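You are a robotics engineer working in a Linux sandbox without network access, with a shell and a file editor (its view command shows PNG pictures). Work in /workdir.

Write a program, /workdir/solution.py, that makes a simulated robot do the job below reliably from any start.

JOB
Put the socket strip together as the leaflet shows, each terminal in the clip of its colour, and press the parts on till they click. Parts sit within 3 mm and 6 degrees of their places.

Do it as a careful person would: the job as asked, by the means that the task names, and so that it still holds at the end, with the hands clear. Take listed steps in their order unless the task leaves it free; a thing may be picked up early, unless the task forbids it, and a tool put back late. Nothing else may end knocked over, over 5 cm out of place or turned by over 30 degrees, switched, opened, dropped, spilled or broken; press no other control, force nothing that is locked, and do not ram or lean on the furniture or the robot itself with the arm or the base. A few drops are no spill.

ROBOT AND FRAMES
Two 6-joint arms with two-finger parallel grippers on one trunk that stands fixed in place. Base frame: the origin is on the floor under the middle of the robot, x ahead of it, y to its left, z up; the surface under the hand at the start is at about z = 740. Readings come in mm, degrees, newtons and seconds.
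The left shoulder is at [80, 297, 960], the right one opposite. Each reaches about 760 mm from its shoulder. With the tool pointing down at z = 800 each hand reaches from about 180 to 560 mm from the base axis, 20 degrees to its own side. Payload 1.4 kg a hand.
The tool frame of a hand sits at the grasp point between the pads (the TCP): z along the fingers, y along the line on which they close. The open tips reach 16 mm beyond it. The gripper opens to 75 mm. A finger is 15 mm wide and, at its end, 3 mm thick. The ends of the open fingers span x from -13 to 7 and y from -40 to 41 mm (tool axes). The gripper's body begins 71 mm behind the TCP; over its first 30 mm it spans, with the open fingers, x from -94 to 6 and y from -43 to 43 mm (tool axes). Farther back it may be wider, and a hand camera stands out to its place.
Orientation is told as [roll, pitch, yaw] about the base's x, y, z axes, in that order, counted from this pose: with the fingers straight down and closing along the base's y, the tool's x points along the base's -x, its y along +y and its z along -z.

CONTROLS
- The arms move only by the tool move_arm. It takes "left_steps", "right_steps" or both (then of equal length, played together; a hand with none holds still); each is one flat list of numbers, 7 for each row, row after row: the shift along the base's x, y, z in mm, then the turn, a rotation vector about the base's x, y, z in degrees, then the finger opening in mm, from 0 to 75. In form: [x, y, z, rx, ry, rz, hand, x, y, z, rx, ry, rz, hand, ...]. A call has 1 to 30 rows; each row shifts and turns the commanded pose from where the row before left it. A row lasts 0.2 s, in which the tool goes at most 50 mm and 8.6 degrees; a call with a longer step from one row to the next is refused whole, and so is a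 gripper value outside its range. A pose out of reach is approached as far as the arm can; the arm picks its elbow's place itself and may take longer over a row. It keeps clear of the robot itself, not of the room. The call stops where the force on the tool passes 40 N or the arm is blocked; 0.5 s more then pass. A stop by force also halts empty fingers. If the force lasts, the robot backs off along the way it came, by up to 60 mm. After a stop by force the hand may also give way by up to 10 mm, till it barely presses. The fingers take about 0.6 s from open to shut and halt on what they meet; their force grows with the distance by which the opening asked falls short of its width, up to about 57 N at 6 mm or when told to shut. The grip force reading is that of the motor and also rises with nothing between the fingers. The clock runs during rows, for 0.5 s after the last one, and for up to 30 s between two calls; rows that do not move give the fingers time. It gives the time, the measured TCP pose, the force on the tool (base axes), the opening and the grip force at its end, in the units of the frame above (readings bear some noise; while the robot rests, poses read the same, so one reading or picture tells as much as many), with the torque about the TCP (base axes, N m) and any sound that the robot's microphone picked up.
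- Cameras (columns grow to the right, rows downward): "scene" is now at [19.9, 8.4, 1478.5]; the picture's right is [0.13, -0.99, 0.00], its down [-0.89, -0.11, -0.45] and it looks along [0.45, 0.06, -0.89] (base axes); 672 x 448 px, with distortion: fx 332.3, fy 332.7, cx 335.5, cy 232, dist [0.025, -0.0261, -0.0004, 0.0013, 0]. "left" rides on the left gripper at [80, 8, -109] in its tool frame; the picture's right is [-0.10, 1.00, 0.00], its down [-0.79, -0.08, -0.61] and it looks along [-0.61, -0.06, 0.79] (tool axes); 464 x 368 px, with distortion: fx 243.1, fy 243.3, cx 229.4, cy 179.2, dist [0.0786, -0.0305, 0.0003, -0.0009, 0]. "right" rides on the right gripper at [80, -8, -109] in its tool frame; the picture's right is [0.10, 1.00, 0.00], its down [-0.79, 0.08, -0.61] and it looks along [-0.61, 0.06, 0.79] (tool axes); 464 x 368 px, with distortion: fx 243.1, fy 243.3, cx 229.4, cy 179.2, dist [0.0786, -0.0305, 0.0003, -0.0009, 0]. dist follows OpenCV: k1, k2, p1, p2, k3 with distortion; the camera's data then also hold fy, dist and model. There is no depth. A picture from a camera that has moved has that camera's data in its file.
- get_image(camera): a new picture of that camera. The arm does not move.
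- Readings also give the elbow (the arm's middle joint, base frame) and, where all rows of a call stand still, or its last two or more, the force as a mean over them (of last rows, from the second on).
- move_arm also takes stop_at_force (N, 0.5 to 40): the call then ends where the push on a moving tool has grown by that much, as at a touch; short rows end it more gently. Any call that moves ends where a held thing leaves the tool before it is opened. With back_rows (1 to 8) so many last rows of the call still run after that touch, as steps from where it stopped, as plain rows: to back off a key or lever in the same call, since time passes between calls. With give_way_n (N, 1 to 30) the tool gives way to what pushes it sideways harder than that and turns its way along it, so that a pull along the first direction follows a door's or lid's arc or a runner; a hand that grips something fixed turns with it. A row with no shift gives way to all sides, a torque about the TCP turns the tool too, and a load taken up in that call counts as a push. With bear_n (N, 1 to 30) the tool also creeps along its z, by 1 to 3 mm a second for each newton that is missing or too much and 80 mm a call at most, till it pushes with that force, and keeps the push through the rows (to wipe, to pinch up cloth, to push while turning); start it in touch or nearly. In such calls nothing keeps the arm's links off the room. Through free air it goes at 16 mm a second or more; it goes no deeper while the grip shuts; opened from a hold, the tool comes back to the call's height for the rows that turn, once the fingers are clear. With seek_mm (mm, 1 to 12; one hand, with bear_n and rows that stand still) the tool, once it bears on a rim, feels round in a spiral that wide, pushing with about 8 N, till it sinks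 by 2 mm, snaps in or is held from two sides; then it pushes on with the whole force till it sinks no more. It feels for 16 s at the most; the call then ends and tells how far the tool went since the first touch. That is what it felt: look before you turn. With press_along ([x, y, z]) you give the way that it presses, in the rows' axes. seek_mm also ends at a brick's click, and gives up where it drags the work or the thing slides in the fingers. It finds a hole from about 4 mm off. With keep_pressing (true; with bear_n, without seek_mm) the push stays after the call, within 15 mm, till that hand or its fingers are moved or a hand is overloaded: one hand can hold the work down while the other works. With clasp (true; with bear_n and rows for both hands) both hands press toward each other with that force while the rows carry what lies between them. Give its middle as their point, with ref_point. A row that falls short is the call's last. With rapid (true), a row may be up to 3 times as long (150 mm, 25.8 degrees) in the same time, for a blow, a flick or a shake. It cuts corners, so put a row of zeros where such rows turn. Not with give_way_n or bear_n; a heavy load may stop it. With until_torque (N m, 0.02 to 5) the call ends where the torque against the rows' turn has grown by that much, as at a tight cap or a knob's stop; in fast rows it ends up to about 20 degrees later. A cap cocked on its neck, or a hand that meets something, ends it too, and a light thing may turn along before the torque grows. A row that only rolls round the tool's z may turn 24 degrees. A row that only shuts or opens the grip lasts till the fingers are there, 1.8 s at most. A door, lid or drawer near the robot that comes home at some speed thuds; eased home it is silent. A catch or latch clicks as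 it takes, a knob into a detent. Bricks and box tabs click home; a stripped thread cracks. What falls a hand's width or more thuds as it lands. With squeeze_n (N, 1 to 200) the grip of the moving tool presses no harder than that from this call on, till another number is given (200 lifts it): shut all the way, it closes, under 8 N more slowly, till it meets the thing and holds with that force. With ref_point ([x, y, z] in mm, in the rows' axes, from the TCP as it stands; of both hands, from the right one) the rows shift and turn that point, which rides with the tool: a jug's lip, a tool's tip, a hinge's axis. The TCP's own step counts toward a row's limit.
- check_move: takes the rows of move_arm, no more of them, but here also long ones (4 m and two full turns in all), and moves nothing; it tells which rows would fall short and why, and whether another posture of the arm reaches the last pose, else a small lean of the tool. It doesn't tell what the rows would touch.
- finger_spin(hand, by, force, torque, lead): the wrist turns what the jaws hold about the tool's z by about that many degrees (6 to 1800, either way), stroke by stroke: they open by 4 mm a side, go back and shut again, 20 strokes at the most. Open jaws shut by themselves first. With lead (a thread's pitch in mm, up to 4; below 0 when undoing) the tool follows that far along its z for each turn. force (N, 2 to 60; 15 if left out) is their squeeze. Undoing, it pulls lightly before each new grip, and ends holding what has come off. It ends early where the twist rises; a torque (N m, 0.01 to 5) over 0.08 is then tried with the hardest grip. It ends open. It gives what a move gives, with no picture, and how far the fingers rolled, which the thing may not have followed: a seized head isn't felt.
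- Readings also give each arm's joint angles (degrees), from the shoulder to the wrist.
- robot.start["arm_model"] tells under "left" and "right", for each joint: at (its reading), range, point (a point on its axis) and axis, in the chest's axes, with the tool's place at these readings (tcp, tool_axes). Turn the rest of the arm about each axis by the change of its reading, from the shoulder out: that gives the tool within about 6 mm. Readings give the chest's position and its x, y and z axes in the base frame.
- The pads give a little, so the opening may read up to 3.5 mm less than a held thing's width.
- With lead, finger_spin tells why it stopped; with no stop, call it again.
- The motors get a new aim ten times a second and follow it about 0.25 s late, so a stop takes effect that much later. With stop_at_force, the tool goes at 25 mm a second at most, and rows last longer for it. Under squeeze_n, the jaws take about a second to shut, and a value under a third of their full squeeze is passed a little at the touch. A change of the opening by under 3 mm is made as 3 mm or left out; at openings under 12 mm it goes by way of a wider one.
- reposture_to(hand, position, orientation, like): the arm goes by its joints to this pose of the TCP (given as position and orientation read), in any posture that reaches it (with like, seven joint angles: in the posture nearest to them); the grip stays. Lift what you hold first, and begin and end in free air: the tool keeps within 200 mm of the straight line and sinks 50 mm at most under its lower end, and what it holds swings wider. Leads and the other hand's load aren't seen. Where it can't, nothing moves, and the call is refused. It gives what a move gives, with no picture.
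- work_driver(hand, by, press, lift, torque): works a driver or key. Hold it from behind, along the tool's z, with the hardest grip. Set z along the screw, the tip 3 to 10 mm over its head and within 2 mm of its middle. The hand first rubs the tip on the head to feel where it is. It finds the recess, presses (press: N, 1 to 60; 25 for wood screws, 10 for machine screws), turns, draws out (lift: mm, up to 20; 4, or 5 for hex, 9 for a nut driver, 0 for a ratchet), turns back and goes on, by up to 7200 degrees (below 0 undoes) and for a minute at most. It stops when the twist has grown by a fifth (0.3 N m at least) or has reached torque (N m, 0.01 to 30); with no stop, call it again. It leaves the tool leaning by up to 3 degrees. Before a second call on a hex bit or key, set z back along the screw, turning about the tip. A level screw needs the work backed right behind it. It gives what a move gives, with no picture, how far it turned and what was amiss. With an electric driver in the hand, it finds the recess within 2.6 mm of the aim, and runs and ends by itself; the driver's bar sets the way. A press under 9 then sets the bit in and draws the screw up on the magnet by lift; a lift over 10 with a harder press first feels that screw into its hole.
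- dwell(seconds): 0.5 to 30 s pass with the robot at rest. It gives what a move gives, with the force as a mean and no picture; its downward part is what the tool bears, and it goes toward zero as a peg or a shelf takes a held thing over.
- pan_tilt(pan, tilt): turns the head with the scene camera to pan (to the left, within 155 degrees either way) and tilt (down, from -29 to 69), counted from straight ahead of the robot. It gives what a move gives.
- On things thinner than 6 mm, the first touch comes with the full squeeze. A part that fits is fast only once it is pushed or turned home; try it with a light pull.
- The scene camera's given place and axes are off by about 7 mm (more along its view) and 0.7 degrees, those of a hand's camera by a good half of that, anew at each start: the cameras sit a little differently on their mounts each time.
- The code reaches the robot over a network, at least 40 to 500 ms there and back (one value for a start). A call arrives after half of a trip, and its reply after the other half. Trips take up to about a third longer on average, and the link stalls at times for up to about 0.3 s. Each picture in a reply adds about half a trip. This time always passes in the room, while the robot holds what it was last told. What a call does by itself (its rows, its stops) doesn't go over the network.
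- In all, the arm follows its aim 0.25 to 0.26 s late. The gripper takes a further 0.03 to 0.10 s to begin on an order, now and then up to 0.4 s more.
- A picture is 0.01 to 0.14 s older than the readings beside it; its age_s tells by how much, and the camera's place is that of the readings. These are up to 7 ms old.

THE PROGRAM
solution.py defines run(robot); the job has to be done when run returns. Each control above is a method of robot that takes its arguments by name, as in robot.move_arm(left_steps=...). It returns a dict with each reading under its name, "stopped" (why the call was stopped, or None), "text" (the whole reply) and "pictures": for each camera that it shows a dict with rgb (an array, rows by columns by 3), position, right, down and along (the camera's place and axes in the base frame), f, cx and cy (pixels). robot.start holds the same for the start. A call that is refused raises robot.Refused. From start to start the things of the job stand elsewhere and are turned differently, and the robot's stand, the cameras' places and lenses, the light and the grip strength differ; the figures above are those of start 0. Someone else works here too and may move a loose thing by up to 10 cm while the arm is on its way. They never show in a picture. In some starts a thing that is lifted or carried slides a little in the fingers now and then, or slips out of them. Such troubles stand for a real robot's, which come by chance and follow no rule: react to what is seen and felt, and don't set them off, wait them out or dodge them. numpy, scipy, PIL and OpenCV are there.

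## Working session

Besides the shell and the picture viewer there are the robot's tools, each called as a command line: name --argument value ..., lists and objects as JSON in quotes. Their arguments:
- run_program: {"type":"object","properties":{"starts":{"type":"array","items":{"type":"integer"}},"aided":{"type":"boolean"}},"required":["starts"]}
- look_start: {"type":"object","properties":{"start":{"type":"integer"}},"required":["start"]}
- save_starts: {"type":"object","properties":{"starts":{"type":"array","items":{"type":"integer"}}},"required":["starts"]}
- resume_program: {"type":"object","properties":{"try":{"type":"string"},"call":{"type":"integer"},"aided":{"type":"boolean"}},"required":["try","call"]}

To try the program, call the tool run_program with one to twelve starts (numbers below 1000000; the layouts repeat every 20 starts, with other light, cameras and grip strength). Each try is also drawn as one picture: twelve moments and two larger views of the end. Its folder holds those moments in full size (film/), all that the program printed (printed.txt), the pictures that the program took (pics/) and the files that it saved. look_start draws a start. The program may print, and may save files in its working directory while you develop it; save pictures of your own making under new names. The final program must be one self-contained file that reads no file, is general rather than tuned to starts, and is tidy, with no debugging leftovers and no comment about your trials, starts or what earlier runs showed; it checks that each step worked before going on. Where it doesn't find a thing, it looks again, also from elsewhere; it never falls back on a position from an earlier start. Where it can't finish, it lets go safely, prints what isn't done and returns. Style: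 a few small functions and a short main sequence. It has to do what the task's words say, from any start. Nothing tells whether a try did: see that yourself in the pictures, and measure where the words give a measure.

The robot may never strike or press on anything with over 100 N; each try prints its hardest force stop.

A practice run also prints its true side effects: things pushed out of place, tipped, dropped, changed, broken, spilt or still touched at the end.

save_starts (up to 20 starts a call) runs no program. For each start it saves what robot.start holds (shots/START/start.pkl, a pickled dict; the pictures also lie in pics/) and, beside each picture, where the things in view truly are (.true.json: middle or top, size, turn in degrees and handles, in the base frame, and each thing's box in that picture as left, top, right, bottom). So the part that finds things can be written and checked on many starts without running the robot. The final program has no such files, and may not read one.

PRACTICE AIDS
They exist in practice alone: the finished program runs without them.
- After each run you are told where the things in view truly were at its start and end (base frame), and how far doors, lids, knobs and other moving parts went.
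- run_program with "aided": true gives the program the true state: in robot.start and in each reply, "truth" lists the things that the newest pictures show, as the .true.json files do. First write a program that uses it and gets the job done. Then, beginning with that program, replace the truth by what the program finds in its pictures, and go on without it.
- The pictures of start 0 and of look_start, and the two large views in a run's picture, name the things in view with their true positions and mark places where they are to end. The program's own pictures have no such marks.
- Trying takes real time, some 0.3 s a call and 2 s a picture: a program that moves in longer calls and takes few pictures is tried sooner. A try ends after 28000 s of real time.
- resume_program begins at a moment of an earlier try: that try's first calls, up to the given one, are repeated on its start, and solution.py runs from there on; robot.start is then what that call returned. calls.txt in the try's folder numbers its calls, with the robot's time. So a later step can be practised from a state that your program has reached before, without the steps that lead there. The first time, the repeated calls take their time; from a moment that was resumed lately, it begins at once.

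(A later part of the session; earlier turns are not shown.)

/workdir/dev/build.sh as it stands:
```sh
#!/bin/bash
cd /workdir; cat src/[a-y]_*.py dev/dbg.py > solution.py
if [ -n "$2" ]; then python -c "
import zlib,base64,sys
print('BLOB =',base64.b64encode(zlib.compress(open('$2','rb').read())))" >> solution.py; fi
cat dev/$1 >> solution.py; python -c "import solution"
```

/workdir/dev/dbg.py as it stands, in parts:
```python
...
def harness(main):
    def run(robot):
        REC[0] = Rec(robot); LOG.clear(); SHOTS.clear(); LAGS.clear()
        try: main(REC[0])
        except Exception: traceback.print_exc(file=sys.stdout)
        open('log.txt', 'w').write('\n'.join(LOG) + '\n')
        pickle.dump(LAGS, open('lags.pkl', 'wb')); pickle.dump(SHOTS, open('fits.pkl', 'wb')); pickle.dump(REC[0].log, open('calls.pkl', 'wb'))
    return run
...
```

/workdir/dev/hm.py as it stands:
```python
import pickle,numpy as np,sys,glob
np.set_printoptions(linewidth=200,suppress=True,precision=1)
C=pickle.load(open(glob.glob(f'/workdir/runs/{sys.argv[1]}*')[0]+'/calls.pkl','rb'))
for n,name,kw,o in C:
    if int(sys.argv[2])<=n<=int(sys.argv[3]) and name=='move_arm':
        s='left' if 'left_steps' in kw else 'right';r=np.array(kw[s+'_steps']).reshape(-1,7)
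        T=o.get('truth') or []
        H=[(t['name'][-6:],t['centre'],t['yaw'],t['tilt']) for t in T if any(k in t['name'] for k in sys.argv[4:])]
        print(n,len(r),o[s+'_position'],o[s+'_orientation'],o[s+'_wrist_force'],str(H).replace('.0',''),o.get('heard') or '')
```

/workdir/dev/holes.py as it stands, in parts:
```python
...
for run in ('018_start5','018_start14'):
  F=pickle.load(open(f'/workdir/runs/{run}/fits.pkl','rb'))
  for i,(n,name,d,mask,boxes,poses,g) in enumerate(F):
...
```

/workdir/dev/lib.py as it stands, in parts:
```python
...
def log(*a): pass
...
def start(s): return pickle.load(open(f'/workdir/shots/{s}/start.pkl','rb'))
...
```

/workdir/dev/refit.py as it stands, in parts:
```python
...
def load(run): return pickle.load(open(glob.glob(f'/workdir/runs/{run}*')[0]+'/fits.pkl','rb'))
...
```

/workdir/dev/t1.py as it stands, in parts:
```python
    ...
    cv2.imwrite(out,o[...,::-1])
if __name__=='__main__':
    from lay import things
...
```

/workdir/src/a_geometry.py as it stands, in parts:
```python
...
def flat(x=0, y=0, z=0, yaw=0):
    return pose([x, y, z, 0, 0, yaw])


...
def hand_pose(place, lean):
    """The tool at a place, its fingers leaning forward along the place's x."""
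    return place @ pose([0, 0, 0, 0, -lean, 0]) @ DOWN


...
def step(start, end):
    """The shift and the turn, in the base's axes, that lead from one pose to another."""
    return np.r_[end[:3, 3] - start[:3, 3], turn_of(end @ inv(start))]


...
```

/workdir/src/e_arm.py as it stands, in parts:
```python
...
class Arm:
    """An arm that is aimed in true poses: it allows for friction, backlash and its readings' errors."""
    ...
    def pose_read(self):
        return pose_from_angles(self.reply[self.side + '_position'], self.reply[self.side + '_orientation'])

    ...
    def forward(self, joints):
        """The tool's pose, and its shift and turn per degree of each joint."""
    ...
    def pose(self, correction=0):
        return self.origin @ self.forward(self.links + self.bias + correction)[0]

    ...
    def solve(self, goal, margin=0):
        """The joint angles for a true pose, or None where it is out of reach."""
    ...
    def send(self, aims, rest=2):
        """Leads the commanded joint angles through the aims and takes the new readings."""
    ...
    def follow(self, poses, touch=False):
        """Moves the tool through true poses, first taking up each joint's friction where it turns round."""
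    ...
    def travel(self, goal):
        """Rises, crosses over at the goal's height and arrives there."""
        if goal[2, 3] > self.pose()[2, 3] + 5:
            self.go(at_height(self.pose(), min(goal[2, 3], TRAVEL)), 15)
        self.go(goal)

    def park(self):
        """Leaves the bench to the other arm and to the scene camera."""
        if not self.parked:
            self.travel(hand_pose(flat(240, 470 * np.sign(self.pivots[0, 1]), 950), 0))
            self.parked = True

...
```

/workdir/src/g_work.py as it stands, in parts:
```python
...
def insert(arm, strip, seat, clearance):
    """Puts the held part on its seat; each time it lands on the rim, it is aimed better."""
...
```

```bash
cd /workdir; cat > dev/lg2.py <<'E'
import sys,glob,pickle,numpy as np
np.set_printoptions(linewidth=200,suppress=True,precision=2,formatter={'float':lambda x:'%6.2f'%x})
d=glob.glob(f'/workdir/runs/{sys.argv[1]}*')[0];L=pickle.load(open(d+'/lags.pkl','rb'));lo,hi=int(sys.argv[2]),int(sys.argv[3])
for l in L:
    if lo<=l['n']<=hi: print(l['n'],'T' if l['touch'] else ' ','%2d'%l['rows'],''.join('+-'[int(w<0)] if m else '.' for w,m in zip(l['way'],l['moved'])),'lag',l['lag'],'err',l['err'],'q',l['q'].round().astype(int))
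print('sag',l['before'])
E
python dev/lg2.py 025_start3 740 775;python dev/lg2.py 025_start3 170 212
```

```text
740    8 .--+.. lag [ -0.06  -1.36  -0.26   0.38  -0.46  -0.44] err [  0.11  -0.27  -0.22   0.01  -0.03  -0.14] q [ 18  21 111  41  75 -63]
741    9 ++-+++ lag [ -0.10   0.50   0.60  -0.20   0.37   0.34] err [  0.29   0.56  -1.01   0.59   0.18   0.13] q [ 46  52  61  56  78 -43]
743    3 ++-+++ lag [ -0.18   0.34   1.00  -0.49   0.64   0.55] err [  0.27   0.53  -1.08   0.68  -0.15  -0.12] q [ 50  59  50  64  89 -41]
745 T  7 -++--- lag [ -0.58   0.14   2.47  -4.58  -0.48  -0.64] err [  0.14   0.55  -1.10   3.35  -0.06   0.01] q [ 49  54  61  56  86 -42]
746 T  7 --+-.- lag [ -0.92  -1.79   1.87  -2.42  -0.02  -0.90] err [  0.48   0.07  -0.50   1.19  -0.46   0.27] q [ 48  52  64  53  86 -42]
747 T  7 -+-++- lag [ -0.65   1.12  -0.25   0.23   0.38  -0.52] err [  0.21  -0.43   0.53  -0.26   0.16  -0.11] q [ 48  54  62  53  86 -43]
748 T 11 +++-++ lag [  0.10   0.78   2.67  -2.60   0.13   0.25] err [  0.28  -0.09  -1.30   1.38   0.61   0.31] q [ 44  49  72  44  75 -44]
750 T  3 .--+.. lag [  0.10  -1.80  -0.03  -0.17   0.04   0.04] err [  0.00   0.08   0.31   0.14   0.00   0.11] q [ 44  49  72  45  75 -44]
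751    5 ++-+++ lag [  0.22   0.22   1.36  -0.81   0.52   0.31] err [ -0.22   0.48  -1.08   0.78   0.02   0.16] q [ 46  68  32  76  79 -43]
753 T  7 --+--- lag [ -0.59  -2.23   3.13  -1.98  -0.69  -0.80] err [  0.19   0.42  -1.58   0.62   0.10   0.14] q [ 45  68  35  72  79 -43]
754 T  6 --+--- lag [ -0.90  -2.04   2.84  -0.61   0.04  -0.73] err [  0.50   0.24  -1.29  -0.75  -0.58   0.07] q [ 45  65  41  69  78 -44]
755 T  7 +-+-++ lag [  0.54  -1.51   1.89   0.02   0.01   0.54] err [ -0.39  -0.29  -0.34  -1.37   0.52  -0.12] q [ 45  63  45  66  79 -43]
756 T 11 -+-+-- lag [ -0.46   1.42   0.75  -1.43  -0.47  -0.54] err [  0.06  -0.88  -0.11   1.24  -0.06  -0.12] q [ 44  48  73  44  74 -44]
758 T  3 .--+.. lag [ -0.46  -2.02   0.58  -0.12  -0.42  -0.29] err [ -0.00   0.22   0.06  -0.17  -0.06  -0.24] q [ 44  48  72  45  74 -44]
759    5 ++-+++ lag [ -0.00   0.83   0.43  -0.33   0.57   0.45] err [  0.08  -0.29   0.21   0.04  -0.04  -0.04] q [ 49  52  62  56  86 -42]
761 T  7 -++-.. lag [ -0.57   0.95   2.12  -1.51   0.38   0.36] err [  0.12  -0.31  -0.60   0.15   0.19   0.09] q [ 49  53  63  53  86 -42]
762 T  7 --+--- lag [ -0.78  -1.88   2.33  -0.79   0.08  -0.79] err [  0.37   0.13  -0.82  -0.58  -0.61   0.14] q [ 49  52  66  51  85 -43]
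763 T  7 -+-++- lag [ -0.78   0.79   0.86  -1.10   0.55  -1.01] err [  0.37  -0.16  -0.29   0.80  -0.01   0.36] q [ 48  54  62  54  86 -43]
764 T 11 +-+-++ lag [  0.02  -1.24   1.56  -1.71   0.48   0.12] err [  0.41  -0.51  -0.04   0.34   0.26   0.40] q [ 44  48  74  43  74 -45]
766 T  4 .--+.. lag [  0.08  -1.95  -0.11   0.52   0.50   0.22] err [ -0.06   0.20   0.68  -0.82  -0.02  -0.10] q [ 44  48  74  43  74 -45]
767    5 ++-+++ lag [  0.14  -0.02   2.00  -1.00   0.44   0.43] err [ -0.09   0.65  -1.44   0.70   0.10  -0.00] q [ 46  66  35  75  79 -44]
769 T  7 -++--- lag [ -0.55  -0.07   2.78  -2.04  -0.56  -0.63] err [  0.15   0.49  -1.02   0.56   0.01  -0.02] q [ 46  66  38  72  79 -44]
770 T  7 --+-.- lag [ -0.80  -2.19   2.90  -0.67   0.25  -0.52] err [  0.40   0.33  -1.14  -0.82  -0.81  -0.12] q [ 45  63  43  68  78 -44]
771 T  7 +-+-++ lag [  0.34  -2.20   2.93  -0.60   0.20   0.42] err [ -0.26   0.33  -1.17  -0.89   0.31   0.01] q [ 46  62  46  66  79 -43]
772 T 11 -+---- lag [ -0.58   0.66   1.40  -2.90  -0.36  -0.78] err [  0.18  -0.24  -0.36   1.42  -0.19   0.13] q [ 44  48  74  44  74 -45]
774 T  4 .--+.. lag [ -0.51  -2.01   0.11   0.61  -0.20  -0.42] err [ -0.08   0.15   0.93  -1.14  -0.16  -0.36] q [ 44  48  74  45  74 -45]
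775    3 .--+.. lag [ -0.49  -1.81  -0.16   0.20  -0.22  -0.39] err [ -0.01  -0.05   1.20  -0.73   0.00  -0.03] q [ 44  46  72  49  74 -45]
sag (array([ -0.33,   0.59,   0.07,  -0.91,  -0.17,  -0.18]), array([  0.26,   1.53,   0.86,   0.73,   0.58,   0.55]))
170    6 .--+.. lag [ -0.09  -1.53  -0.04  -0.00  -0.71  -0.69] err [  0.03  -0.20  -0.23   0.10  -0.03  -0.16] q [ -5  24 110  44  72 -95]
171   13 ++-+++ lag [  0.01   1.34  -0.67   0.18   0.54   0.65] err [  0.11  -0.14   0.48  -0.12   0.01  -0.20] q [ 45  48  72  48  77 -48]
173    6 ++-+++ lag [  0.10   0.63   0.53  -0.42   0.38   0.58] err [ -0.02   0.62  -0.88   0.52   0.17  -0.06] q [ 45  61  55  60  79 -47]
175 T  7 +++--. lag [  0.24   1.17   1.87  -1.45  -0.61   0.57] err [ -0.15  -0.13  -0.73   0.22  -0.33   0.00] q [ 45  62  56  58  79 -47]
176 T  7 ++-+++ lag [  0.53   1.37  -0.41  -0.12   0.43   0.98] err [ -0.44  -0.33   0.35   0.04   0.06  -0.44] q [ 46  63  54  59  79 -47]
177 T  6 -+-+.- lag [ -0.28   1.02   0.64  -0.64   0.33  -0.63] err [  0.04   0.03  -0.70   0.57   0.10  -0.14] q [ 45  65  51  61  79 -47]
178 T 11 +-+--- lag [  0.19  -1.22   2.17  -2.31  -1.05  -0.44] err [  0.28  -0.53  -1.03   1.07   0.11  -0.33] q [ 44  52  75  40  77 -48]
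180 T  3 .--+.. lag [  0.24  -2.00   0.10  -0.06  -0.62  -0.35] err [ -0.05   0.25  -0.16  -0.01  -0.43  -0.09] q [ 44  52  74  40  76 -48]
181    4 --+--+ lag [ -0.25  -1.86   1.31  -1.39  -0.54   0.87] err [  0.00   0.11  -0.17   0.16  -0.40  -0.34] q [ 43  44  89  25  74 -47]
183 T  7 -++-+- lag [ -0.07   1.09   1.47  -1.82   0.52  -0.40] err [ -0.17  -0.07  -0.27   0.53   0.04  -0.32] q [ 43  45  90  23  74 -48]
184 T  7 --+--- lag [ -0.35  -2.02   2.17  -1.73  -0.28  -0.80] err [  0.10   0.24  -0.97   0.44  -0.52   0.09] q [ 43  44  91  22  73 -48]
185 T  7 +-+-++ lag [  0.25  -1.69   1.16  -0.77   0.41   0.99] err [ -0.16  -0.10   0.04  -0.52   0.15  -0.35] q [ 44  43  94  20  75 -48]
186 T 11 -+-+++ lag [ -0.13   1.55   0.51  -0.81   0.80   0.75] err [ -0.50  -0.53  -0.54   0.71  -0.24  -0.10] q [ 44  52  76  39  77 -47]
188 T  3 .--+.. lag [ -0.09  -2.01   0.42  -0.13   0.48   0.55] err [  0.00   0.22  -0.45   0.03   0.32   0.20] q [ 44  52  75  40  77 -47]
189    4 ++-++- lag [  0.24   0.71   0.82  -0.63   0.43  -0.50] err [ -0.14   0.32  -0.85   0.53   0.13  -0.21] q [ 45  61  56  60  79 -48]
191 T  7 -++--+ lag [ -0.16   0.66   2.45  -3.94  -0.92   0.47] err [ -0.06   0.26  -1.11   2.57   0.09   0.22] q [ 43  60  60  55  77 -46]
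192 T  7 ++-+.+ lag [  0.49   0.92   0.66  -1.38  -0.64   0.84] err [ -0.35   0.00  -0.40   1.21  -0.27  -0.15] q [ 44  61  58  55  76 -45]
193 T  7 -+-++- lag [ -0.29   0.47   1.34  -1.09   0.72  -0.35] err [  0.07   0.45  -1.09   0.82  -0.20  -0.29] q [ 43  63  55  56  77 -46]
194 T 11 +-+--- lag [  0.13  -1.63   2.25  -2.21  -0.99  -0.56] err [  0.39  -0.20  -0.91   0.83   0.16  -0.08] q [ 43  51  78  35  74 -46]
196 T  4 .--+.. lag [  0.12  -2.41   0.58  -0.48  -1.03  -0.50] err [  0.00   0.58  -0.33   0.21   0.00  -0.06] q [ 43  51  77  37  74 -47]
197    4 --+--+ lag [ -0.28  -1.93   1.57  -1.67  -0.66   0.73] err [  0.05   0.10  -0.23   0.29  -0.16  -0.04] q [ 42  43  91  21  72 -46]
199 T  7 -++-.- lag [ -0.18   1.20   1.50  -1.38  -0.55  -0.50] err [ -0.06  -0.30  -0.09  -0.09  -0.11  -0.13] q [ 42  44  93  18  72 -47]
200 T  6 --+--- lag [ -0.43  -1.81   1.60  -1.30  -0.50  -0.63] err [  0.19  -0.06  -0.18  -0.17  -0.27   0.00] q [ 41  43  94  18  71 -47]
201 T  7 +-+-++ lag [  0.39  -2.08   2.10  -1.93   0.53   0.81] err [ -0.26   0.22  -0.68   0.46   0.02  -0.11] q [ 42  43  95  17  72 -46]
202 T 11 -+-+++ lag [ -0.19   1.43   0.92  -1.28   0.57   0.56] err [ -0.43  -0.53  -0.63   0.96  -0.03   0.14] q [ 43  51  78  35  74 -46]
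204 T  3 .--+.. lag [ -0.12  -2.10   0.29  -0.18   0.66   0.65] err [  0.00   0.24   0.00  -0.15   0.00   0.00] q [ 43  50  78  36  74 -46]
205    4 ++-+++ lag [  0.07   1.16  -0.05   0.14   0.57   0.67] err [  0.06  -0.26   0.35  -0.46  -0.02   0.03] q [ 46  51  74  41  84 -46]
207 T  7 +++-+. lag [  0.22   1.00   1.75  -1.65   0.55   0.59] err [ -0.10  -0.01  -0.39   0.25  -0.00   0.08] q [ 46  53  74  39  84 -45]
208 T  7 ++-+++ lag [  0.57   1.22   0.12  -0.81   0.14   0.96] err [ -0.45  -0.23   0.06   0.63   0.41  -0.27] q [ 47  54  72  41  85 -45]
209 T  7 +-+-++ lag [  0.63  -1.94   2.14  -1.56   0.27   1.03] err [ -0.52   0.12  -0.78   0.17   0.30  -0.34] q [ 47  52  75  39  84 -45]
210 T 11 -+---- lag [ -0.31   1.74   0.54  -2.22  -1.01  -0.75] err [  0.06  -0.75  -0.37   0.83   0.24   0.11] q [ 43  51  79  35  74 -47]
212 T  3 .--+.. lag [ -0.25  -2.10   0.66  -0.58  -0.59  -0.42] err [ -0.07   0.28  -0.48   0.41  -0.42  -0.33] q [ 43  50  78  36  74 -47]
sag (array([ -0.33,   0.59,   0.07,  -0.91,  -0.17,  -0.18]), array([  0.26,   1.53,   0.86,   0.73,   0.58,   0.55]))
```

```bash
cd /workdir; for r in "40 86" "741 860"; do set -- $r; awk -F'[][]' -v a=$1 -v b=$2 '$2>=a && $2<=b' runs/025_start3/log.txt | grep " fit .*housing" | python -c "
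import sys,re
for l in sys.stdin:
    A=re.findall(r'\[([-\d\. e]+)\]',l);x=[float(v) for v in A[1].split()];print(A[0],l.split()[2],'slide %.1f %.1f rot %.1f'%(x[9],x[11],x[13]),A[2],end=' | ')
"; echo; done; python dev/hm.py 025_start3 741 760 rocker | cut -c1-190
```

```text
40 19 slide -0.1 -0.0 rot -0.0 0.83 0.82 | 45 20 slide 0.0 0.0 rot -0.0 0.77 0.69 | 45 21 slide 0.9 -0.4 rot -1.7 0.77 0.75 | 48 22 slide 0.1 0.1 rot 0.0 0.81 0.74 | 53 23 slide -0.0 -0.0 rot -0.0 0.78 0.75 | 56 24 slide -0.0 0.0 rot 0.0 0.84 0.67 | 56 25 slide -1.0 0.3 rot 2.8 0.84 0.78 | 61 26 slide -0.0 -0.0 rot -0.0 0.74 0.42 | 61 27 slide 2.8 2.3 rot 0.9 0.73 0.67 | 64 28 slide -0.1 -0.0 rot -0.0 0.8  0.58 | 64 29 slide -2.9 -2.5 rot -0.6 0.89 0.9  | 69 30 slide 0.1 0.0 rot 0.0 0.82 0.76 | 72 31 slide 0.0 0.0 rot 0.0 0.79 0.76 | 77 32 slide 0.0 0.0 rot 0.0 0.73 0.42 | 77 33 slide 3.1 1.8 rot 0.7 0.74 0.42 | 83 34 slide -0.0 -0.1 rot -0.0 0.72 0.58 | 83 35 slide 0.4 -0.7 rot -0.1 0.71 0.67 | 
742 295 slide -0.4 0.1 rot 0.4 0.81 0.9  | 744 296 slide 0.1 0.1 rot 0.1 0.79 0.63 | 744 297 slide -0.7 -0.3 rot 4.3 0.78 0.78 | 749 298 slide -0.0 -0.1 rot -0.0 0.81 0.78 | 752 299 slide -0.0 -0.0 rot -0.0 0.71 0.8  | 757 300 slide 0.0 -0.0 rot -0.0 0.76 0.8  | 760 301 slide 0.1 0.0 rot 0.0 0.78 0.88 | 765 302 slide -0.0 -0.0 rot -0.0 0.75 0.72 | 768 303 slide 0.0 0.0 rot 0.0 0.63 0.88 | 768 304 slide 0.0 0.0 rot 0.0 0.63 0.88 | 773 305 slide -0.0 -0.0 rot -0.0 0.73 0.62 | 773 306 slide 1.2 0.1 rot -5.1 0.72 0.78 | 796 318 slide -0.6 -0.2 rot 0.2 0.82 0.91 | 798 319 slide -0.0 -0.0 rot 0.0 0.8  0.67 | 798 320 slide -0.8 -0.5 rot 4.1 0.8 0.9 | 803 321 slide -0.0 -0.0 rot -0.0 0.86 0.88 | 806 322 slide -0.0 0.0 rot 0.0 0.7 0.9 | 806 323 slide -0.0 0.0 rot 0.0 0.69 0.9  | 811 324 slide 0.0 0.0 rot -0.0 0.73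 0.68 | 811 325 slide 1.3 0.2 rot -5.0 0.73 0.77 | 814 326 slide -0.0 0.0 rot 0.0 0.74 0.93 | 819 327 slide -0.0 -0.0 rot -0.0 0.79 0.83 | 822 328 slide 0.0 0.0 rot 0.0 0.69 0.93 | 822 329 slide 0.0 0.0 rot 0.0 0.68 0.93 | 827 330 slide 0.0 0.0 rot -0.0 0.74 0.85 | 830 331 slide 0.0 0.0 rot 0.0 0.66 0.88 | 830 332 slide 0.0 0.0 rot 0.0 0.66 0.88 | 835 333 slide -0.0 -0.0 rot -0.0 0.72 0.63 | 835 334 slide 1.2 0.2 rot -4.7 0.71 0.84 | 838 335 slide -0.0 0.0 rot 0.0 0.8  0.72 | 843 336 slide 0.0 0.0 rot -0.0 0.81 0.81 | 846 337 slide -0.1 -0.0 rot 0.0 0.81 0.44 | 846 338 slide -1.7 0.6 rot 5.0 0.81 0.93 | 851 339 slide -0.0 -0.1 rot -0.0 0.76 0.83 | 854 340 slide 0.1 0.0 rot 0.0 0.69 0.83 | 854 341 slide 0.1 0.0 rot 0.0 0.69 0.83 | 859 342 slide 0.0 -0.0 rot -0.0 0.72 0.68 | 859 343 slide 1.7 -0.5 rot -4.8 0.72 0.81 | 
741 10 [399.8, 56.1, 840.8] [0.7, -16.2, 90.3] [-5.2, -4.7, 0.1] [('rocker', [401, 53, 825], -90, 1), ('rocker', [380, -270, 750], -99, 0)] 
743 4 [397.7, 62.7, 832.7] [-4.3, -6.3, 91.0] [-5.6, -7.0, -0.9] [('rocker', [401, 58, 817], -91, 12), ('rocker', [380, -270, 750], -99, 0)] 
745 8 [394.7, 52.2, 819.7] [-2.9, -9.0, 90.7] [1.0, 2.8, 6.7] [('rocker', [395, 48, 804], -91, 9), ('rocker', [380, -270, 750], -99, 0)] 
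746 8 [395.9, 52.1, 820.6] [-3.9, -10.7, 90.9] [3.2, 5.3, 0.6] [('rocker', [397, 49, 804], -91, 8), ('rocker', [380, -270, 750], -99, 0)] 
747 8 [408.9, 52.7, 820.7] [-5.2, -10.7, 91.2] [-5.7, -5.2, -0.3] [('rocker', [410, 50, 805], -91, 9), ('rocker', [380, -270, 750], -99, 0)] 
748 12 [408.2, 52.5, 819.5] [-0.5, -21.7, 89.8] [4.5, 2.9, 7.0] [('rocker', [411, 50, 803], -91, 4), ('rocker', [380, -270, 750], -99, 0)] 
750 4 [406.1, 50.3, 821.2] [0.0, -21.2, 89.4] [-0.7, -1.2, -2.1] [('rocker', [408, 47, 804], -91, 4), ('rocker', [380, -270, 750], -99, 0)] 
751 6 [407.2, 60.9, 834.4] [5.4, -10.6, 88.2] [-7.1, -6.3, -0.7] [('rocker', [409, 56, 819], -91, 8), ('rocker', [380, -270, 750], -99, 0)] 
753 8 [412.1, 61.4, 820.2] [5.0, -11.2, 88.2] [6.1, 4.5, -0.4] [('rocker', [411, 58, 804], -91, 8), ('rocker', [380, -270, 750], -99, 0)] 
754 7 [412.0, 60.1, 819.6] [4.7, -12.5, 88.7] [4.0, 5.7, 0.0] [('rocker', [411, 58, 803], -91, 6), ('rocker', [380, -270, 750], -99, 0)] 
755 8 [410.0, 57.1, 819.7] [3.7, -11.8, 88.3] [7.5, 5.7, 0.5] [('rocker', [412, 52, 803], -91, 6), ('rocker', [380, -270, 750], -99, 0)] 
756 12 [403.7, 50.2, 818.8] [0.4, -21.6, 89.7] [-5.4, -5.0, 2.3] [('rocker', [404, 50, 803], -91, 4), ('rocker', [380, -270, 750], -99, 0)] 
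758 4 [403.4, 49.9, 820.8] [0.5, -21.5, 89.9] [-0.1, 1.3, -1.8] [('rocker', [403, 49, 803], -91, 4), ('rocker', [380, -270, 750], -99, 0)] 
759 6 [392.5, 58.8, 833.3] [-4.3, -10.3, 92.2] [-4.3, -6.6, -1.1] [('rocker', [396, 54, 818], -90, 9), ('rocker', [380, -270, 750], -99, 0)] 
```

```bash
cd /workdir; cat dev/lib.py | head -30; cat > dev/reg.py <<'E'
import sys,glob,pickle,numpy as np
exec(''.join(open(f).read() for f in sorted(glob.glob('/workdir/src/[a-e]_*.py'))))
np.set_printoptions(linewidth=200,suppress=True,precision=2,formatter={'float':lambda x:'%6.2f'%x})
def load(run):
    d=glob.glob(f'/workdir/runs/{run}')[0];L=pickle.load(open(d+'/lags.pkl','rb'))
    class R: start=pickle.load(open(f'/workdir/shots/{int(run.split("start")[1])%20}/start.pkl','rb'))
    stop=[int(l[1:l.index(']')]) for l in open(d+'/log.txt') if 'resync' in l]
    return L,R,stop
def feats(arm,l):
    q=l['q'];T,J=arm.forward(q);Ji=inv(J);B=np.eye(6);B[3:,3:]=T[:3,:3]
    return Ji@B,T,J
if __name__=='__main__':
  for run in sys.argv[1:]:
    L,R,stop=load(run)
    for side in ('left','right'):
        arm=Arm(R,side);S=[l for l in L if l['side']==side and not l['touch'] and (side=='right' or not stop or l['n']<stop[0])]
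        if len(S)<20: continue
        print(run,side,len(S),R.start[side+'_position'],R.start[side+'_orientation'])
        for name in ('const','cart','cart+sag','cart+sag+grav'):
            A=[];y=[];jj=[];Js=[]
            for l in S:
                F,T,J=feats(arm,l);g=np.diag(J[2]/8)
                M=np.hstack([np.diag(l['way']),np.eye(6)*('const' in name or 'sag' in name),-F*('cart' in name),g*('grav' in name),np.diag(abs(J[2]/8)*l['way'])*('grav' in name)])
                m=l['moved']&(abs(l['err'])<3);A+=list(M[m]);y+=list(l['lag'][m]);jj+=list(np.flatnonzero(m))
            A=np.array(A);y=np.array(y);jj=np.array(jj);w=np.ones(len(y))
            for _ in range(8):
                x=np.linalg.solve(A.T@(A*w[:,None])+0.01*np.eye(A.shape[1]),A.T@(w*y));r=y-A@x;w=1/(1+(r/0.2)**2)
            print(name.ljust(14),'rms',np.array([np.sqrt(np.mean(np.minimum(r[jj==j]**2,1))) for j in range(6)]),'fr',x[:6],'sag',x[6:12],'off',x[12:18], *(['g',x[19:23],x[25:29]] if 'grav' in name else []))
E
python dev/reg.py 025_start3 025_start4
```

```text
import pickle,time,sys,glob
for f in sorted(glob.glob('/workdir/src/[a-y]*.py')): exec(open(f).read())
np.set_printoptions(linewidth=200,suppress=True,precision=2,formatter={'float':lambda x:'%5.2f'%x})
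def log(*a): pass
def debug(*a): pass
def lagged(*a): pass
_s=open('/workdir/dev/t1.py').read();exec(_s[_s.index('def overlay'):_s.index("if __name__")])
sys.path.insert(0,'/workdir/dev');from lay import things
def start(s): return pickle.load(open(f'/workdir/shots/{s}/start.pkl','rb'))
def paint(v): return np.vstack([PALETTE,[(255,0,255)]]).astype(np.uint8)[v.kinds][::-1,::-1]
025_start3 left 94 [306.7, 126.7, 961.5] [-0.6, 0.1, -0.7]
const          rms [  0.22   0.37   0.57   0.46   0.22   0.21] fr [  0.20   1.43   0.69   0.70   0.71   0.61] sag [ -0.06  -0.21   0.36  -0.62  -0.10   0.02] off [  0.00   0.00   0.00   0.00   0.00   0.00]
cart           rms [  0.22   0.31   0.48   0.39   0.18   0.18] fr [  0.18   1.46   0.73   0.71   0.71   0.61] sag [  0.00   0.00   0.00   0.00   0.00   0.00] off [  1.08  -0.99   1.28  -0.10   0.14   0.11]
cart+sag       rms [  0.21   0.29   0.45   0.38   0.19   0.18] fr [  0.18   1.43   0.70   0.71   0.71   0.61] sag [  0.11  -0.10   0.17  -0.43  -0.01  -0.91] off [  0.63  -1.10   0.25  -0.01   0.09   1.10]
cart+sag+grav  rms [  0.21   0.25   0.45   0.37   0.17   0.18] fr [  0.18   0.57   0.83   0.55   0.67   0.61] sag [  0.10  -0.17  -0.48  -0.44   0.01  -0.97] off [  0.78  -1.04  -0.09  -0.00   0.09   1.13] g [ -0.15  -1.16  -0.46   1.57] [  0.95  -0.23   2.29   0.57]
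025_start3 right 108 [315.9, -103.5, 961.1] [0.0, -0.1, 0.7]
const          rms [  0.20   0.48   0.53   0.46   0.15   0.19] fr [  0.27   1.36   0.76   0.62   0.57   0.54] sag [ -0.17  -0.25   0.31  -0.59  -0.09  -0.06] off [  0.00   0.00   0.00   0.00   0.00   0.00]
cart           rms [  0.23   0.43   0.48   0.43   0.18   0.19] fr [  0.26   1.33   0.77   0.68   0.54   0.52] sag [  0.00   0.00   0.00   0.00   0.00   0.00] off [ -0.64   1.29   1.04  -0.14   0.22  -0.12]
cart+sag       rms [  0.19   0.44   0.47   0.42   0.15   0.17] fr [  0.27   1.31   0.77   0.75   0.55   0.52] sag [  0.16  -0.42   0.28  -0.27   0.13   1.02] off [ -1.94   1.66   1.86   0.06   0.18   0.77]
cart+sag+grav  rms [  0.20   0.42   0.46   0.40   0.13   0.18] fr [  0.26   0.29   0.01   0.63   0.49   0.51] sag [  0.17  -0.70   0.74  -0.12   0.12   1.10] off [ -1.66   2.09   2.64   0.07   0.13   0.83] g [ -0.34   1.22  -0.46   1.13] [  1.10   1.51   2.58   1.64]
025_start4 left 156 [296.4, 263.0, 997.4] [0.5, 0.1, -0.2]
const          rms [  0.30   0.58   0.69   0.71   0.17   0.28] fr [  0.20   1.29   0.68   0.40   0.74   0.62] sag [ -0.36   0.04   0.04  -0.55   0.08  -0.39] off [  0.00   0.00   0.00   0.00   0.00   0.00]
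cart           rms [  0.32   0.43   0.68   0.67   0.23   0.28] fr [  0.20   1.25   0.72   0.47   0.77   0.60] sag [  0.00   0.00   0.00   0.00   0.00   0.00] off [  0.42  -3.10   2.19  -0.04   0.03   0.02]
cart+sag       rms [  0.29   0.45   0.65   0.67   0.17   0.27] fr [  0.20   1.28   0.67   0.46   0.73   0.61] sag [ -0.04   0.04  -0.09  -0.19   0.20  -0.99] off [  0.69  -1.89   1.59  -0.11   0.01   0.94]
cart+sag+grav  rms [  0.29   0.41   0.64   0.67   0.15   0.27] fr [  0.20  -0.65   0.84   0.46   0.69   0.61] sag [ -0.09  -0.47  -0.92   0.14   0.19  -0.84] off [  1.17  -1.60   2.96  -0.11  -0.00   0.74] g [ -0.56  -1.10   1.45   1.05] [  2.15  -0.27  -0.63   1.01]
```

```bash
cd /workdir; cat > dev/reg2.py <<'E'
import sys;sys.path.insert(0,'/workdir/dev');from reg import *
L,R,stop=load(sys.argv[1]);side=sys.argv[2];lo,hi=int(sys.argv[3]),int(sys.argv[4]);arm=Arm(R,side)
fr=np.array([0.22,1.35,0.72,0.62,0.65,0.58]);prev=None
for l in L:
    if l['side']!=side: continue
    if lo<=l['n']<=hi and not l['touch'] and l['moved'][1:4].all():
        T,J=arm.forward(l['q']);r=(l['lag']-l['way']*fr)*l['moved']
        print(l['n'],'%2d'%l['rows'],''.join('+-'[int(w<0)] if m else '.' for w,m in zip(l['way'],l['moved'])),'r',r[:4],'dq',(l['q']-prev)[1:4].round().astype(int),'q',l['q'][:4].round().astype(int),'cart',(J@r)[:3].round(1),'sum',(r[1]+r[2]+r[3]).round(2),l['held'] or '')
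    prev=l['q']
E
python dev/reg2.py 025_start3 right 544 830
```

```text
547 14 ++-+++ r [ -0.30  -0.39   0.24  -0.47] dq [ 47 -50 -11] q [ 8 50 59 57] cart [  1.70  -1.80   2.20] sum -0.61 
549 14 -+-+-- r [ -0.09   0.19  -0.40   0.09] dq [  6 -12  16] q [ 4 56 47 73] cart [  1.10  -1.30   0.20] sum -0.12 
551 14 ++-+++ r [ -0.29  -0.40   0.63  -0.63] dq [ -6  12 -12] q [47 50 58 61] cart [  1.80  -1.00   0.50] sum -0.4 
553 14 -+-+-- r [ -0.27  -0.25   0.13  -0.31] dq [ 4 -6  2] q [45 53 52 63] cart [  2.10  -0.50   1.60] sum -0.44 
555 13 -+-+-- r [  0.29   0.09  -0.46  -0.06] dq [-23  44 -13] q [-10  30  97  50] cart [  3.00   1.70   1.40] sum -0.43 
557  6 +++--- r [  0.05  -0.08  -0.40   0.23] dq [ 5  3 -6] q [ -8  35 100  44] cart [  1.80  -0.20   2.00] sum -0.24 
559  5 -++-++ r [ -0.14  -0.17  -0.21   0.23] dq [ 3  2 -5] q [ -9  38 101  39] cart [  1.10  -0.90   1.90] sum -0.15 
562  7 .--+.. r [ -0.00  -0.02  -0.26  -0.20] dq [-7 -5 12] q [-9 31 97 51] cart [  2.40  -0.40   1.20] sum -0.48 socket
563 15 ++-+++ r [ -0.14  -0.38   0.28  -0.32] dq [ 24 -41  -2] q [47 55 55 49] cart [  0.70   0.30   2.30] sum -0.41 socket
565  3 -+-+-+ r [ -0.09  -0.27  -0.02  -0.23] dq [  8 -15  11] q [46 63 41 61] cart [  1.00   1.20   2.80] sum -0.52 socket
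573  4 +-+-+. r [ -0.08  -1.03   1.14  -1.25] dq [ -8  14 -12] q [47 50 68 36] cart [  0.70   1.30   4.80] sum -1.15 socket
581  4 -+-+-- r [ -0.24   0.16  -0.64   0.33] dq [  6 -15  15] q [46 60 46 59] cart [  2.40  -0.80   1.50] sum -0.15 socket
589  4 +-+-+- r [  0.01  -0.76   0.22  -0.80] dq [ -7  13 -11] q [46 48 72 35] cart [  1.60   3.40   6.70] sum -1.34 socket
597  4 +--++- r [ -0.15  -0.62  -0.53   0.16] dq [ 0 -1  3] q [48 51 64 45] cart [  2.60   2.20   8.10] sum -0.99 socket
611  6 .--+.. r [ -0.00  -0.57   0.38  -0.53] dq [-1 -4  5] q [46 52 63 45] cart [  1.10   1.10   3.50] sum -0.72 
612  2 .--+.. r [  0.00  -0.53   0.33  -0.40] dq [-1 -2  3] q [46 51 61 48] cart [  0.80   0.80   3.30] sum -0.6 
614 10 -+-++- r [ -0.03  -0.36   0.13   0.15] dq [-13  21   3] q [17 38 82 51] cart [ -0.80   0.60   2.10] sum -0.08 
616  6 +++--- r [  0.17  -0.46   0.42  -0.51] dq [ 5  3 -6] q [18 43 85 45] cart [  0.50   1.10   1.70] sum -0.56 
618  6 +++-+. r [ -0.04  -0.33   0.46  -0.65] dq [ 2  2 -4] q [18 45 87 40] cart [  0.90   0.20   0.70] sum -0.52 
620  3 .-+-++ r [ -0.00  -0.45   0.44  -0.58] dq [0 0 0] q [18 45 87 40] cart [  1.00   0.40   1.60] sum -0.59 
623  7 .--+.. r [ -0.00  -0.48   0.11  -0.02] dq [-6 -6 12] q [18 39 82 52] cart [  0.40   0.10   3.00] sum -0.38 socket
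624  7 ++-+++ r [ -0.18  -0.54  -0.10  -0.09] dq [ 1 -3  0] q [40 40 79 52] cart [  1.90   0.60   4.50] sum -0.73 socket
626  5 -+-+++ r [ -0.17  -0.55   0.24  -0.27] dq [ 7 -8  6] q [39 47 71 58] cart [  1.70  -0.30   3.10] sum -0.58 socket
634  4 --+--. r [ -0.07  -0.72   0.65  -0.64] dq [-5  7 -7] q [39 36 89 38] cart [  0.50   0.00   2.80] sum -0.71 socket
642  4 ++-+++ r [  0.04  -0.47   0.52  -0.66] dq [  4 -11  11] q [39 46 71 58] cart [  0.10   1.30   1.30] sum -0.6 socket
650  4 --+--. r [ -0.14  -0.44   0.64  -0.84] dq [-6  8 -8] q [39 36 89 38] cart [  1.40  -0.50   0.80] sum -0.64 socket
658  4 +--+++ r [ -0.11  -0.47   0.23  -0.54] dq [-1 -1  2] q [41 40 82 47] cart [  2.10   0.80   2.60] sum -0.79 socket
672  6 .--+.. r [ -0.00  -0.44   0.60  -0.92] dq [-2 -2  5] q [39 41 82 47] cart [  1.10   0.90   0.90] sum -0.75 
673  2 .--+.. r [ -0.00  -0.33   0.74  -0.65] dq [-1 -2  3] q [39 40 80 49] cart [ -0.50  -0.40  -0.70] sum -0.23 
675  9 -+-+-- r [  0.48  -0.08   0.21  -0.81] dq [-7 12  0] q [ 6 32 92 49] cart [  1.80   3.10  -0.20] sum -0.69 
677  7 +++--- r [  0.20  -0.11  -0.33  -0.21] dq [ 5  4 -8] q [ 7 37 96 41] cart [  2.90   1.20   2.00] sum -0.64 
679  5 .++-++ r [  0.00   0.05  -0.15  -0.30] dq [ 3  1 -4] q [ 7 40 97 37] cart [  2.20   0.00   0.30] sum -0.4 
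682  7 .--+.. r [  0.00   0.03  -0.23  -0.17] dq [-7 -5 12] q [ 8 33 92 50] cart [  2.00   0.30   0.80] sum -0.37 switch
683 11 ++-+++ r [ -0.33   0.24  -0.29  -0.60] dq [ 15 -27   7] q [45 48 65 56] cart [  4.50   0.50  -0.40] sum -0.65 switch
685  5 -+-++- r [ -0.31   0.02  -0.38  -0.07] dq [  8 -10   7] q [44 55 55 63] cart [  2.70   0.30   1.50] sum -0.43 switch
693  4 +-+-.+ r [  0.12  -0.27   0.02  -0.28] dq [-7 11 -9] q [44 43 78 41] cart [  0.50   1.80   2.30] sum -0.52 switch
701  4 -+-+-- r [ -0.20  -0.66   1.01  -0.88] dq [  6 -14  14] q [44 56 53 64] cart [  1.50  -1.20   0.90] sum -0.52 switch
709  4 +-+-.. r [ -0.04  -0.66   0.95  -0.88] dq [ -7  10 -10] q [45 44 76 43] cart [  0.20  -0.30   1.40] sum -0.6 switch
722  6 .--+.. r [ -0.00  -0.34   0.09  -0.31] dq [-2 -3  5] q [44 50 67 52] cart [  1.20   1.20   2.50] sum -0.57 
730  5 ---+.- r [ -0.27  -0.51   0.30  -0.13] dq [-2 -1  3] q [44 50 67 52] cart [  1.80  -1.50   2.80] sum -0.34 
731  3 .--+.. r [ -0.00  -0.34   0.09  -0.02] dq [-1 -2  3] q [44 49 65 55] cart [  0.20   0.20   2.40] sum -0.27 
733  9 --+--- r [ -0.14   0.18   0.38  -0.50] dq [-29  46 -15] q [ 17  20 110  40] cart [  0.10  -1.30  -2.50] sum 0.06 
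735  8 +++--- r [  0.02  -0.50   0.33  -0.47] dq [  8   5 -11] q [ 17  28 115  29] cart [  1.30   0.00   1.80] sum -0.64 
737  5 +++-.. r [ -0.04  -0.38  -0.00  -0.23] dq [ 3  2 -5] q [ 17  31 117  24] cart [  2.30   0.40   2.20] sum -0.61 
740  8 .--+.. r [ -0.00  -0.01   0.46  -0.24] dq [-11  -6  16] q [ 18  21 111  41] cart [ -1.80  -0.60  -1.80] sum 0.21 rocker
741  9 ++-+++ r [ -0.32  -0.85   1.32  -0.82] dq [ 31 -50  16] q [46 52 61 56] cart [  0.70  -2.20   1.20] sum -0.35 rocker
743  3 ++-+++ r [ -0.40  -1.01   1.72  -1.11] dq [  7 -11   7] q [50 59 50 64] cart [  1.90  -3.10   0.80] sum -0.39 rocker
751  5 ++-+++ r [  0.00  -1.13   2.08  -1.43] dq [ 19 -39  31] q [46 68 32 76] cart [  0.20   0.60   0.50] sum -0.49 rocker
759  5 ++-+++ r [ -0.22  -0.52   1.15  -0.95] dq [  4 -11  11] q [49 52 62 56] cart [  0.90  -1.60  -0.80] sum -0.32 rocker
767  5 ++-+++ r [ -0.08  -1.37   2.72  -1.62] dq [ 19 -39  32] q [46 66 35 75] cart [ -0.60  -0.90  -0.30] sum -0.27 rocker
775  3 .--+.. r [ -0.00  -0.46   0.56  -0.42] dq [-2 -2  4] q [44 46 72 49] cart [ -0.20  -0.20   1.30] sum -0.32 rocker
776  9 --+++- r [ -0.26   0.23   0.02  -0.46] dq [-26  40  -8] q [ 18  20 112  41] cart [  1.60   0.10  -1.30] sum -0.21 rocker
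777  8 -++--- r [ -0.27  -0.23  -0.05  -0.27] dq [  9   5 -14] q [ 18  29 117  27] cart [  2.80  -1.10   1.50] sum -0.54 rocker
780  6 .--+.. r [ -0.00   0.01   0.26  -0.23] dq [-4  0  5] q [ 18  27 117  28] cart [ -0.90  -0.30  -1.00] sum 0.05 
781  5 .--+.. r [ -0.00   0.35   0.19  -0.01] dq [-8 -5 12] q [ 18  19 112  41] cart [ -1.80  -0.60  -2.80] sum 0.53 
782 13 -+-+++ r [  0.08  -0.57   0.17  -0.48] dq [-16  -4  28] q [-36   4 108  68] cart [  1.60  -0.20   1.30] sum -0.89 
785 13 ++---- r [ -0.25  -0.50   0.22  -0.17] dq [ 16   3 -29] q [ 18  20 111  40] cart [  0.80  -0.90   2.00] sum -0.45 
787  7 -++--- r [ -0.47  -0.42  -0.01   0.01] dq [  8   4 -10] q [ 17  28 115  30] cart [  2.30  -2.00   2.50] sum -0.43 
789  6 .++--- r [ -0.00  -0.27   0.19  -0.63] dq [ 4  1 -4] q [ 17  31 116  26] cart [  2.10   0.50   1.10] sum -0.72 
791  3 +++-.. r [ -0.04  -0.01  -0.39   0.16] dq [ 0  1 -1] q [ 18  31 116  25] cart [  2.20   0.40   1.30] sum -0.24 
794  8 .--+.. r [ -0.00   0.00   0.42  -0.32] dq [-10  -6  16] q [ 18  22 110  41] cart [ -1.20  -0.40  -1.70] sum 0.1 rocker
795  9 ++-+++ r [ -0.42  -0.21   0.12   0.01] dq [ 27 -44  13] q [47 49 66 54] cart [  2.10  -2.00   1.10] sum -0.07 rocker
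797  3 ++-+++ r [ -0.35  -0.72   0.95  -0.74] dq [  7 -10   7] q [50 55 57 61] cart [  2.20  -1.60   1.70] sum -0.51 rocker
805  4 ++-+++ r [ -0.10  -0.96   2.03  -1.23] dq [ 16 -33  28] q [46 63 40 73] cart [ -0.40  -1.20  -0.80] sum -0.16 rocker
813  5 ++-+++ r [ -0.15  -0.76   1.74  -1.28] dq [  3 -10  10] q [50 50 65 54] cart [ -0.20  -2.30  -1.50] sum -0.29 rocker
821  5 ++-+++ r [ -0.10  -0.67   1.85  -1.49] dq [ 16 -33  29] q [47 62 43 72] cart [  0.30  -0.30  -2.60] sum -0.31 rocker
829  5 ++-+++ r [  0.00  -0.36   1.39  -1.13] dq [ 14 -31  27] q [46 60 46 70] cart [ -0.80   0.00  -3.10] sum -0.1 rocker
```

```bash
cd /workdir; cat > dev/x8.py <<'E'
def run(robot):
    arm = Arm(robot, 'right'); left = Arm(robot, 'left'); left.park()
    def P(z, tx, ty, x=0, y=0): return hand_pose(flat(395 + x, 50 + y, z, 90) @ pose([0, 0, 0, tx, ty, 0]), 15)
    arm.opening = 46
    arm.travel(P(850, 0, 0)); arm.sag[:] = 0; arm.friction[:] = [0.22, 1.35, 0.72, 0.62, 0.65, 0.58]
    def move(a, b, ts, tag):
        arm.follow([P(*(np.array(a) + t * (np.array(b) - a))) for t in ts], touch=True)
        r = arm.aim - arm.motors - arm.way * arm.friction
        log(tag, ''.join('+-'[int(w < 0)] for w in arm.way), 'r', r, 'e', step(P(*b), arm.pose()), 'q', arm.motors[1:4].round(), arm.reply['time'])
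    A, B, C = (830, 0, 0), (845, 5, 11), (845, -5, 11)
    move((850, 0, 0), A, [0.5, 1], 'init')
    for name, ts in (('fast', np.linspace(0, 1, 5)[1:]), ('slow', np.linspace(0, 1, 17)[1:]), ('ease', 1 - (1 - np.linspace(0, 1, 13)[1:]) ** 2), ('fast', np.linspace(0, 1, 5)[1:]), ('ease', 1 - (1 - np.linspace(0, 1, 13)[1:]) ** 2)):
        for X in (B, C):
            D = (X[0] - 15, *X[1:])
            move(A, X, ts, name + ' tilt')
            move(X, D, np.linspace(0, 1, 6)[1:], '     down')
            move(D, A, ts, name + ' back')
        q = arm.motors; arm.send([], 10); log('creep', arm.motors - q)
run = harness(run)
E
dev/build.sh x8.py
```

```text
(no output)
```

run_program --starts '[3]'

```text
start 3: the program ran to its end; ended at 9 s after 3 calls; force stops 0; side effects: none; picture: runs/026_start3/film.png
truly, at the start (base frame, mm): socket housing middle [503.0, 50.0, 759.0], turned -59.0 degrees; cable grommet middle [478.0, 371.0, 756.0], turned -88.0 degrees; cable grommet middle [482.0, 281.0, 756.0], turned -88.0 degrees; brown terminal middle [413.0, 253.0, 752.0], turned -88.0 degrees; green terminal middle [407.0, 393.0, 752.0], turned -88.0 degrees; blue terminal middle [410.0, 323.0, 752.0], turned -88.0 degrees; carrier frame middle [585.0, 331.0, 751.0], turned -88.0 degrees; socket module middle [478.0, -164.0, 759.0], turned -99.0 degrees; socket module middle [453.0, -322.0, 759.0], turned -99.0 degrees; switch module middle [465.0, -243.0, 757.0], turned -99.0 degrees; switch rocker middle [393.0, -191.0, 750.0], turned -99.0 degrees; switch rocker middle [380.0, -270.0, 750.0], turned -99.0 degrees; cover frame middle [559.0, -258.0, 750.0], turned -99.0 degrees; green module tray middle [485.0, -247.0, 746.0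], turned -99.0 degrees; green terminal tray middle [510.0, 327.0, 746.0], turned -88.0 degrees
truly, at the end (base frame, mm): socket housing middle [503.0, 50.0, 759.0], turned -59.0 degrees; cable grommet middle [478.0, 371.0, 756.0], turned -88.0 degrees; cable grommet middle [482.0, 281.0, 756.0], turned -88.0 degrees; brown terminal middle [413.0, 253.0, 752.0], turned -88.0 degrees; green terminal middle [407.0, 393.0, 752.0], turned -88.0 degrees; blue terminal middle [410.0, 323.0, 752.0], turned -88.0 degrees; carrier frame middle [585.0, 331.0, 751.0], turned -88.0 degrees; socket module middle [478.0, -164.0, 759.0], turned -99.0 degrees; switch module middle [465.0, -243.0, 757.0], turned -99.0 degrees; switch rocker middle [393.0, -191.0, 750.0], turned -99.0 degrees; cover frame middle [559.0, -258.0, 750.0], turned -99.0 degrees; green module tray middle [485.0, -247.0, 746.0], turned -99.0 degrees; green terminal tray middle [510.0, 327.0, 746.0], turned -88.0 degrees; socket leaflet middle [780.0, 60.0, 873.0], turned -90.0 degrees
Traceback (most recent call last):
  File "solution.py", line 1126, in run
    try: main(REC[0])
         ~~~~^^^^^^^^
  File "solution.py", line 1147, in run
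    move(A, X, ts, name + ' tilt')
    ~~~~^^^^^^^^^^^^^^^^^^^^^^^^^^
  File "solution.py", line 1139, in move
    arm.follow([P(*(np.array(a) + t * (np.array(b) - a))) for t in ts], touch=True)
    ~~~~~~~~~~^^^^^^^^^^^^^^^^^^^^^^^^^^^^^^^^^^^^^^^^^^^^^^^^^^^^^^^^^^^^^^^^^^^^^
  File "solution.py", line 578, in follow
    raise Mishap('it is out of reach')
<run_path>.Mishap: it is out of reach
```

```bash
cd /workdir; cat runs/026_start3/log.txt | cut -c1-160
```

```text
[3] init +++--- r [ 0.11 -0.3   0.35 -0.55  0.01  0.23] e [-0.02 -1.57 -1.01 -0.37  0.3   0.03] q [51. 65. 54.] 9.00
```

```bash
cd /workdir; sed -i 's/A, B, C = (830, 0, 0), (845, 5, 11), (845, -5, 11)/A, B, C = (810, 0, 0), (825, 5, 11), (825, -5, 11)/; s/395 + x/385 + x/' dev/x8.py; dev/build.sh x8.py
```

```text
(no output)
```

run_program --starts '[3]' --aided true

```text
start 3: the program ran to its end; ended at 109 s after 38 calls; force stops 0; side effects: none; picture: runs/027_start3/film.png
truly, at the start (base frame, mm): socket housing middle [503.0, 50.0, 759.0], turned -59.0 degrees; cable grommet middle [478.0, 371.0, 756.0], turned -88.0 degrees; cable grommet middle [482.0, 281.0, 756.0], turned -88.0 degrees; brown terminal middle [413.0, 253.0, 752.0], turned -88.0 degrees; green terminal middle [407.0, 393.0, 752.0], turned -88.0 degrees; blue terminal middle [410.0, 323.0, 752.0], turned -88.0 degrees; carrier frame middle [585.0, 331.0, 751.0], turned -88.0 degrees; socket module middle [478.0, -164.0, 759.0], turned -99.0 degrees; socket module middle [453.0, -322.0, 759.0], turned -99.0 degrees; switch module middle [465.0, -243.0, 757.0], turned -99.0 degrees; switch rocker middle [393.0, -191.0, 750.0], turned -99.0 degrees; switch rocker middle [380.0,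 -270.0, 750.0], turned -99.0 degrees; cover frame middle [559.0, -258.0, 750.0], turned -99.0 degrees; green module tray middle [485.0, -247.0, 746.0], turned -99.0 degrees; green terminal tray middle [510.0, 327.0, 746.0], turned -88.0 degrees
truly, at the end (base frame, mm): socket housing middle [503.0, 50.0, 759.0], turned -59.0 degrees; cable grommet middle [478.0, 371.0, 756.0], turned -88.0 degrees; cable grommet middle [482.0, 281.0, 756.0], turned -88.0 degrees; brown terminal middle [413.0, 253.0, 752.0], turned -88.0 degrees; green terminal middle [407.0, 393.0, 752.0], turned -88.0 degrees; blue terminal middle [410.0, 323.0, 752.0], turned -88.0 degrees; carrier frame middle [585.0, 331.0, 751.0], turned -88.0 degrees; socket module middle [478.0, -164.0, 759.0], turned -99.0 degrees; switch module middle [465.0, -243.0, 757.0], turned -99.0 degrees; switch rocker middle [393.0, -191.0, 750.0], turned -99.0 degrees; cover frame middle [559.0, -258.0, 750.0], turned -99.0 degrees; green module tray middle [485.0, -247.0, 746.0], turned -99.0 degrees; green terminal tray middle [510.0, 327.0, 746.0], turned -88.0 degrees; socket leaflet middle [780.0, 60.0, 873.0], turned -90.0 degrees
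```

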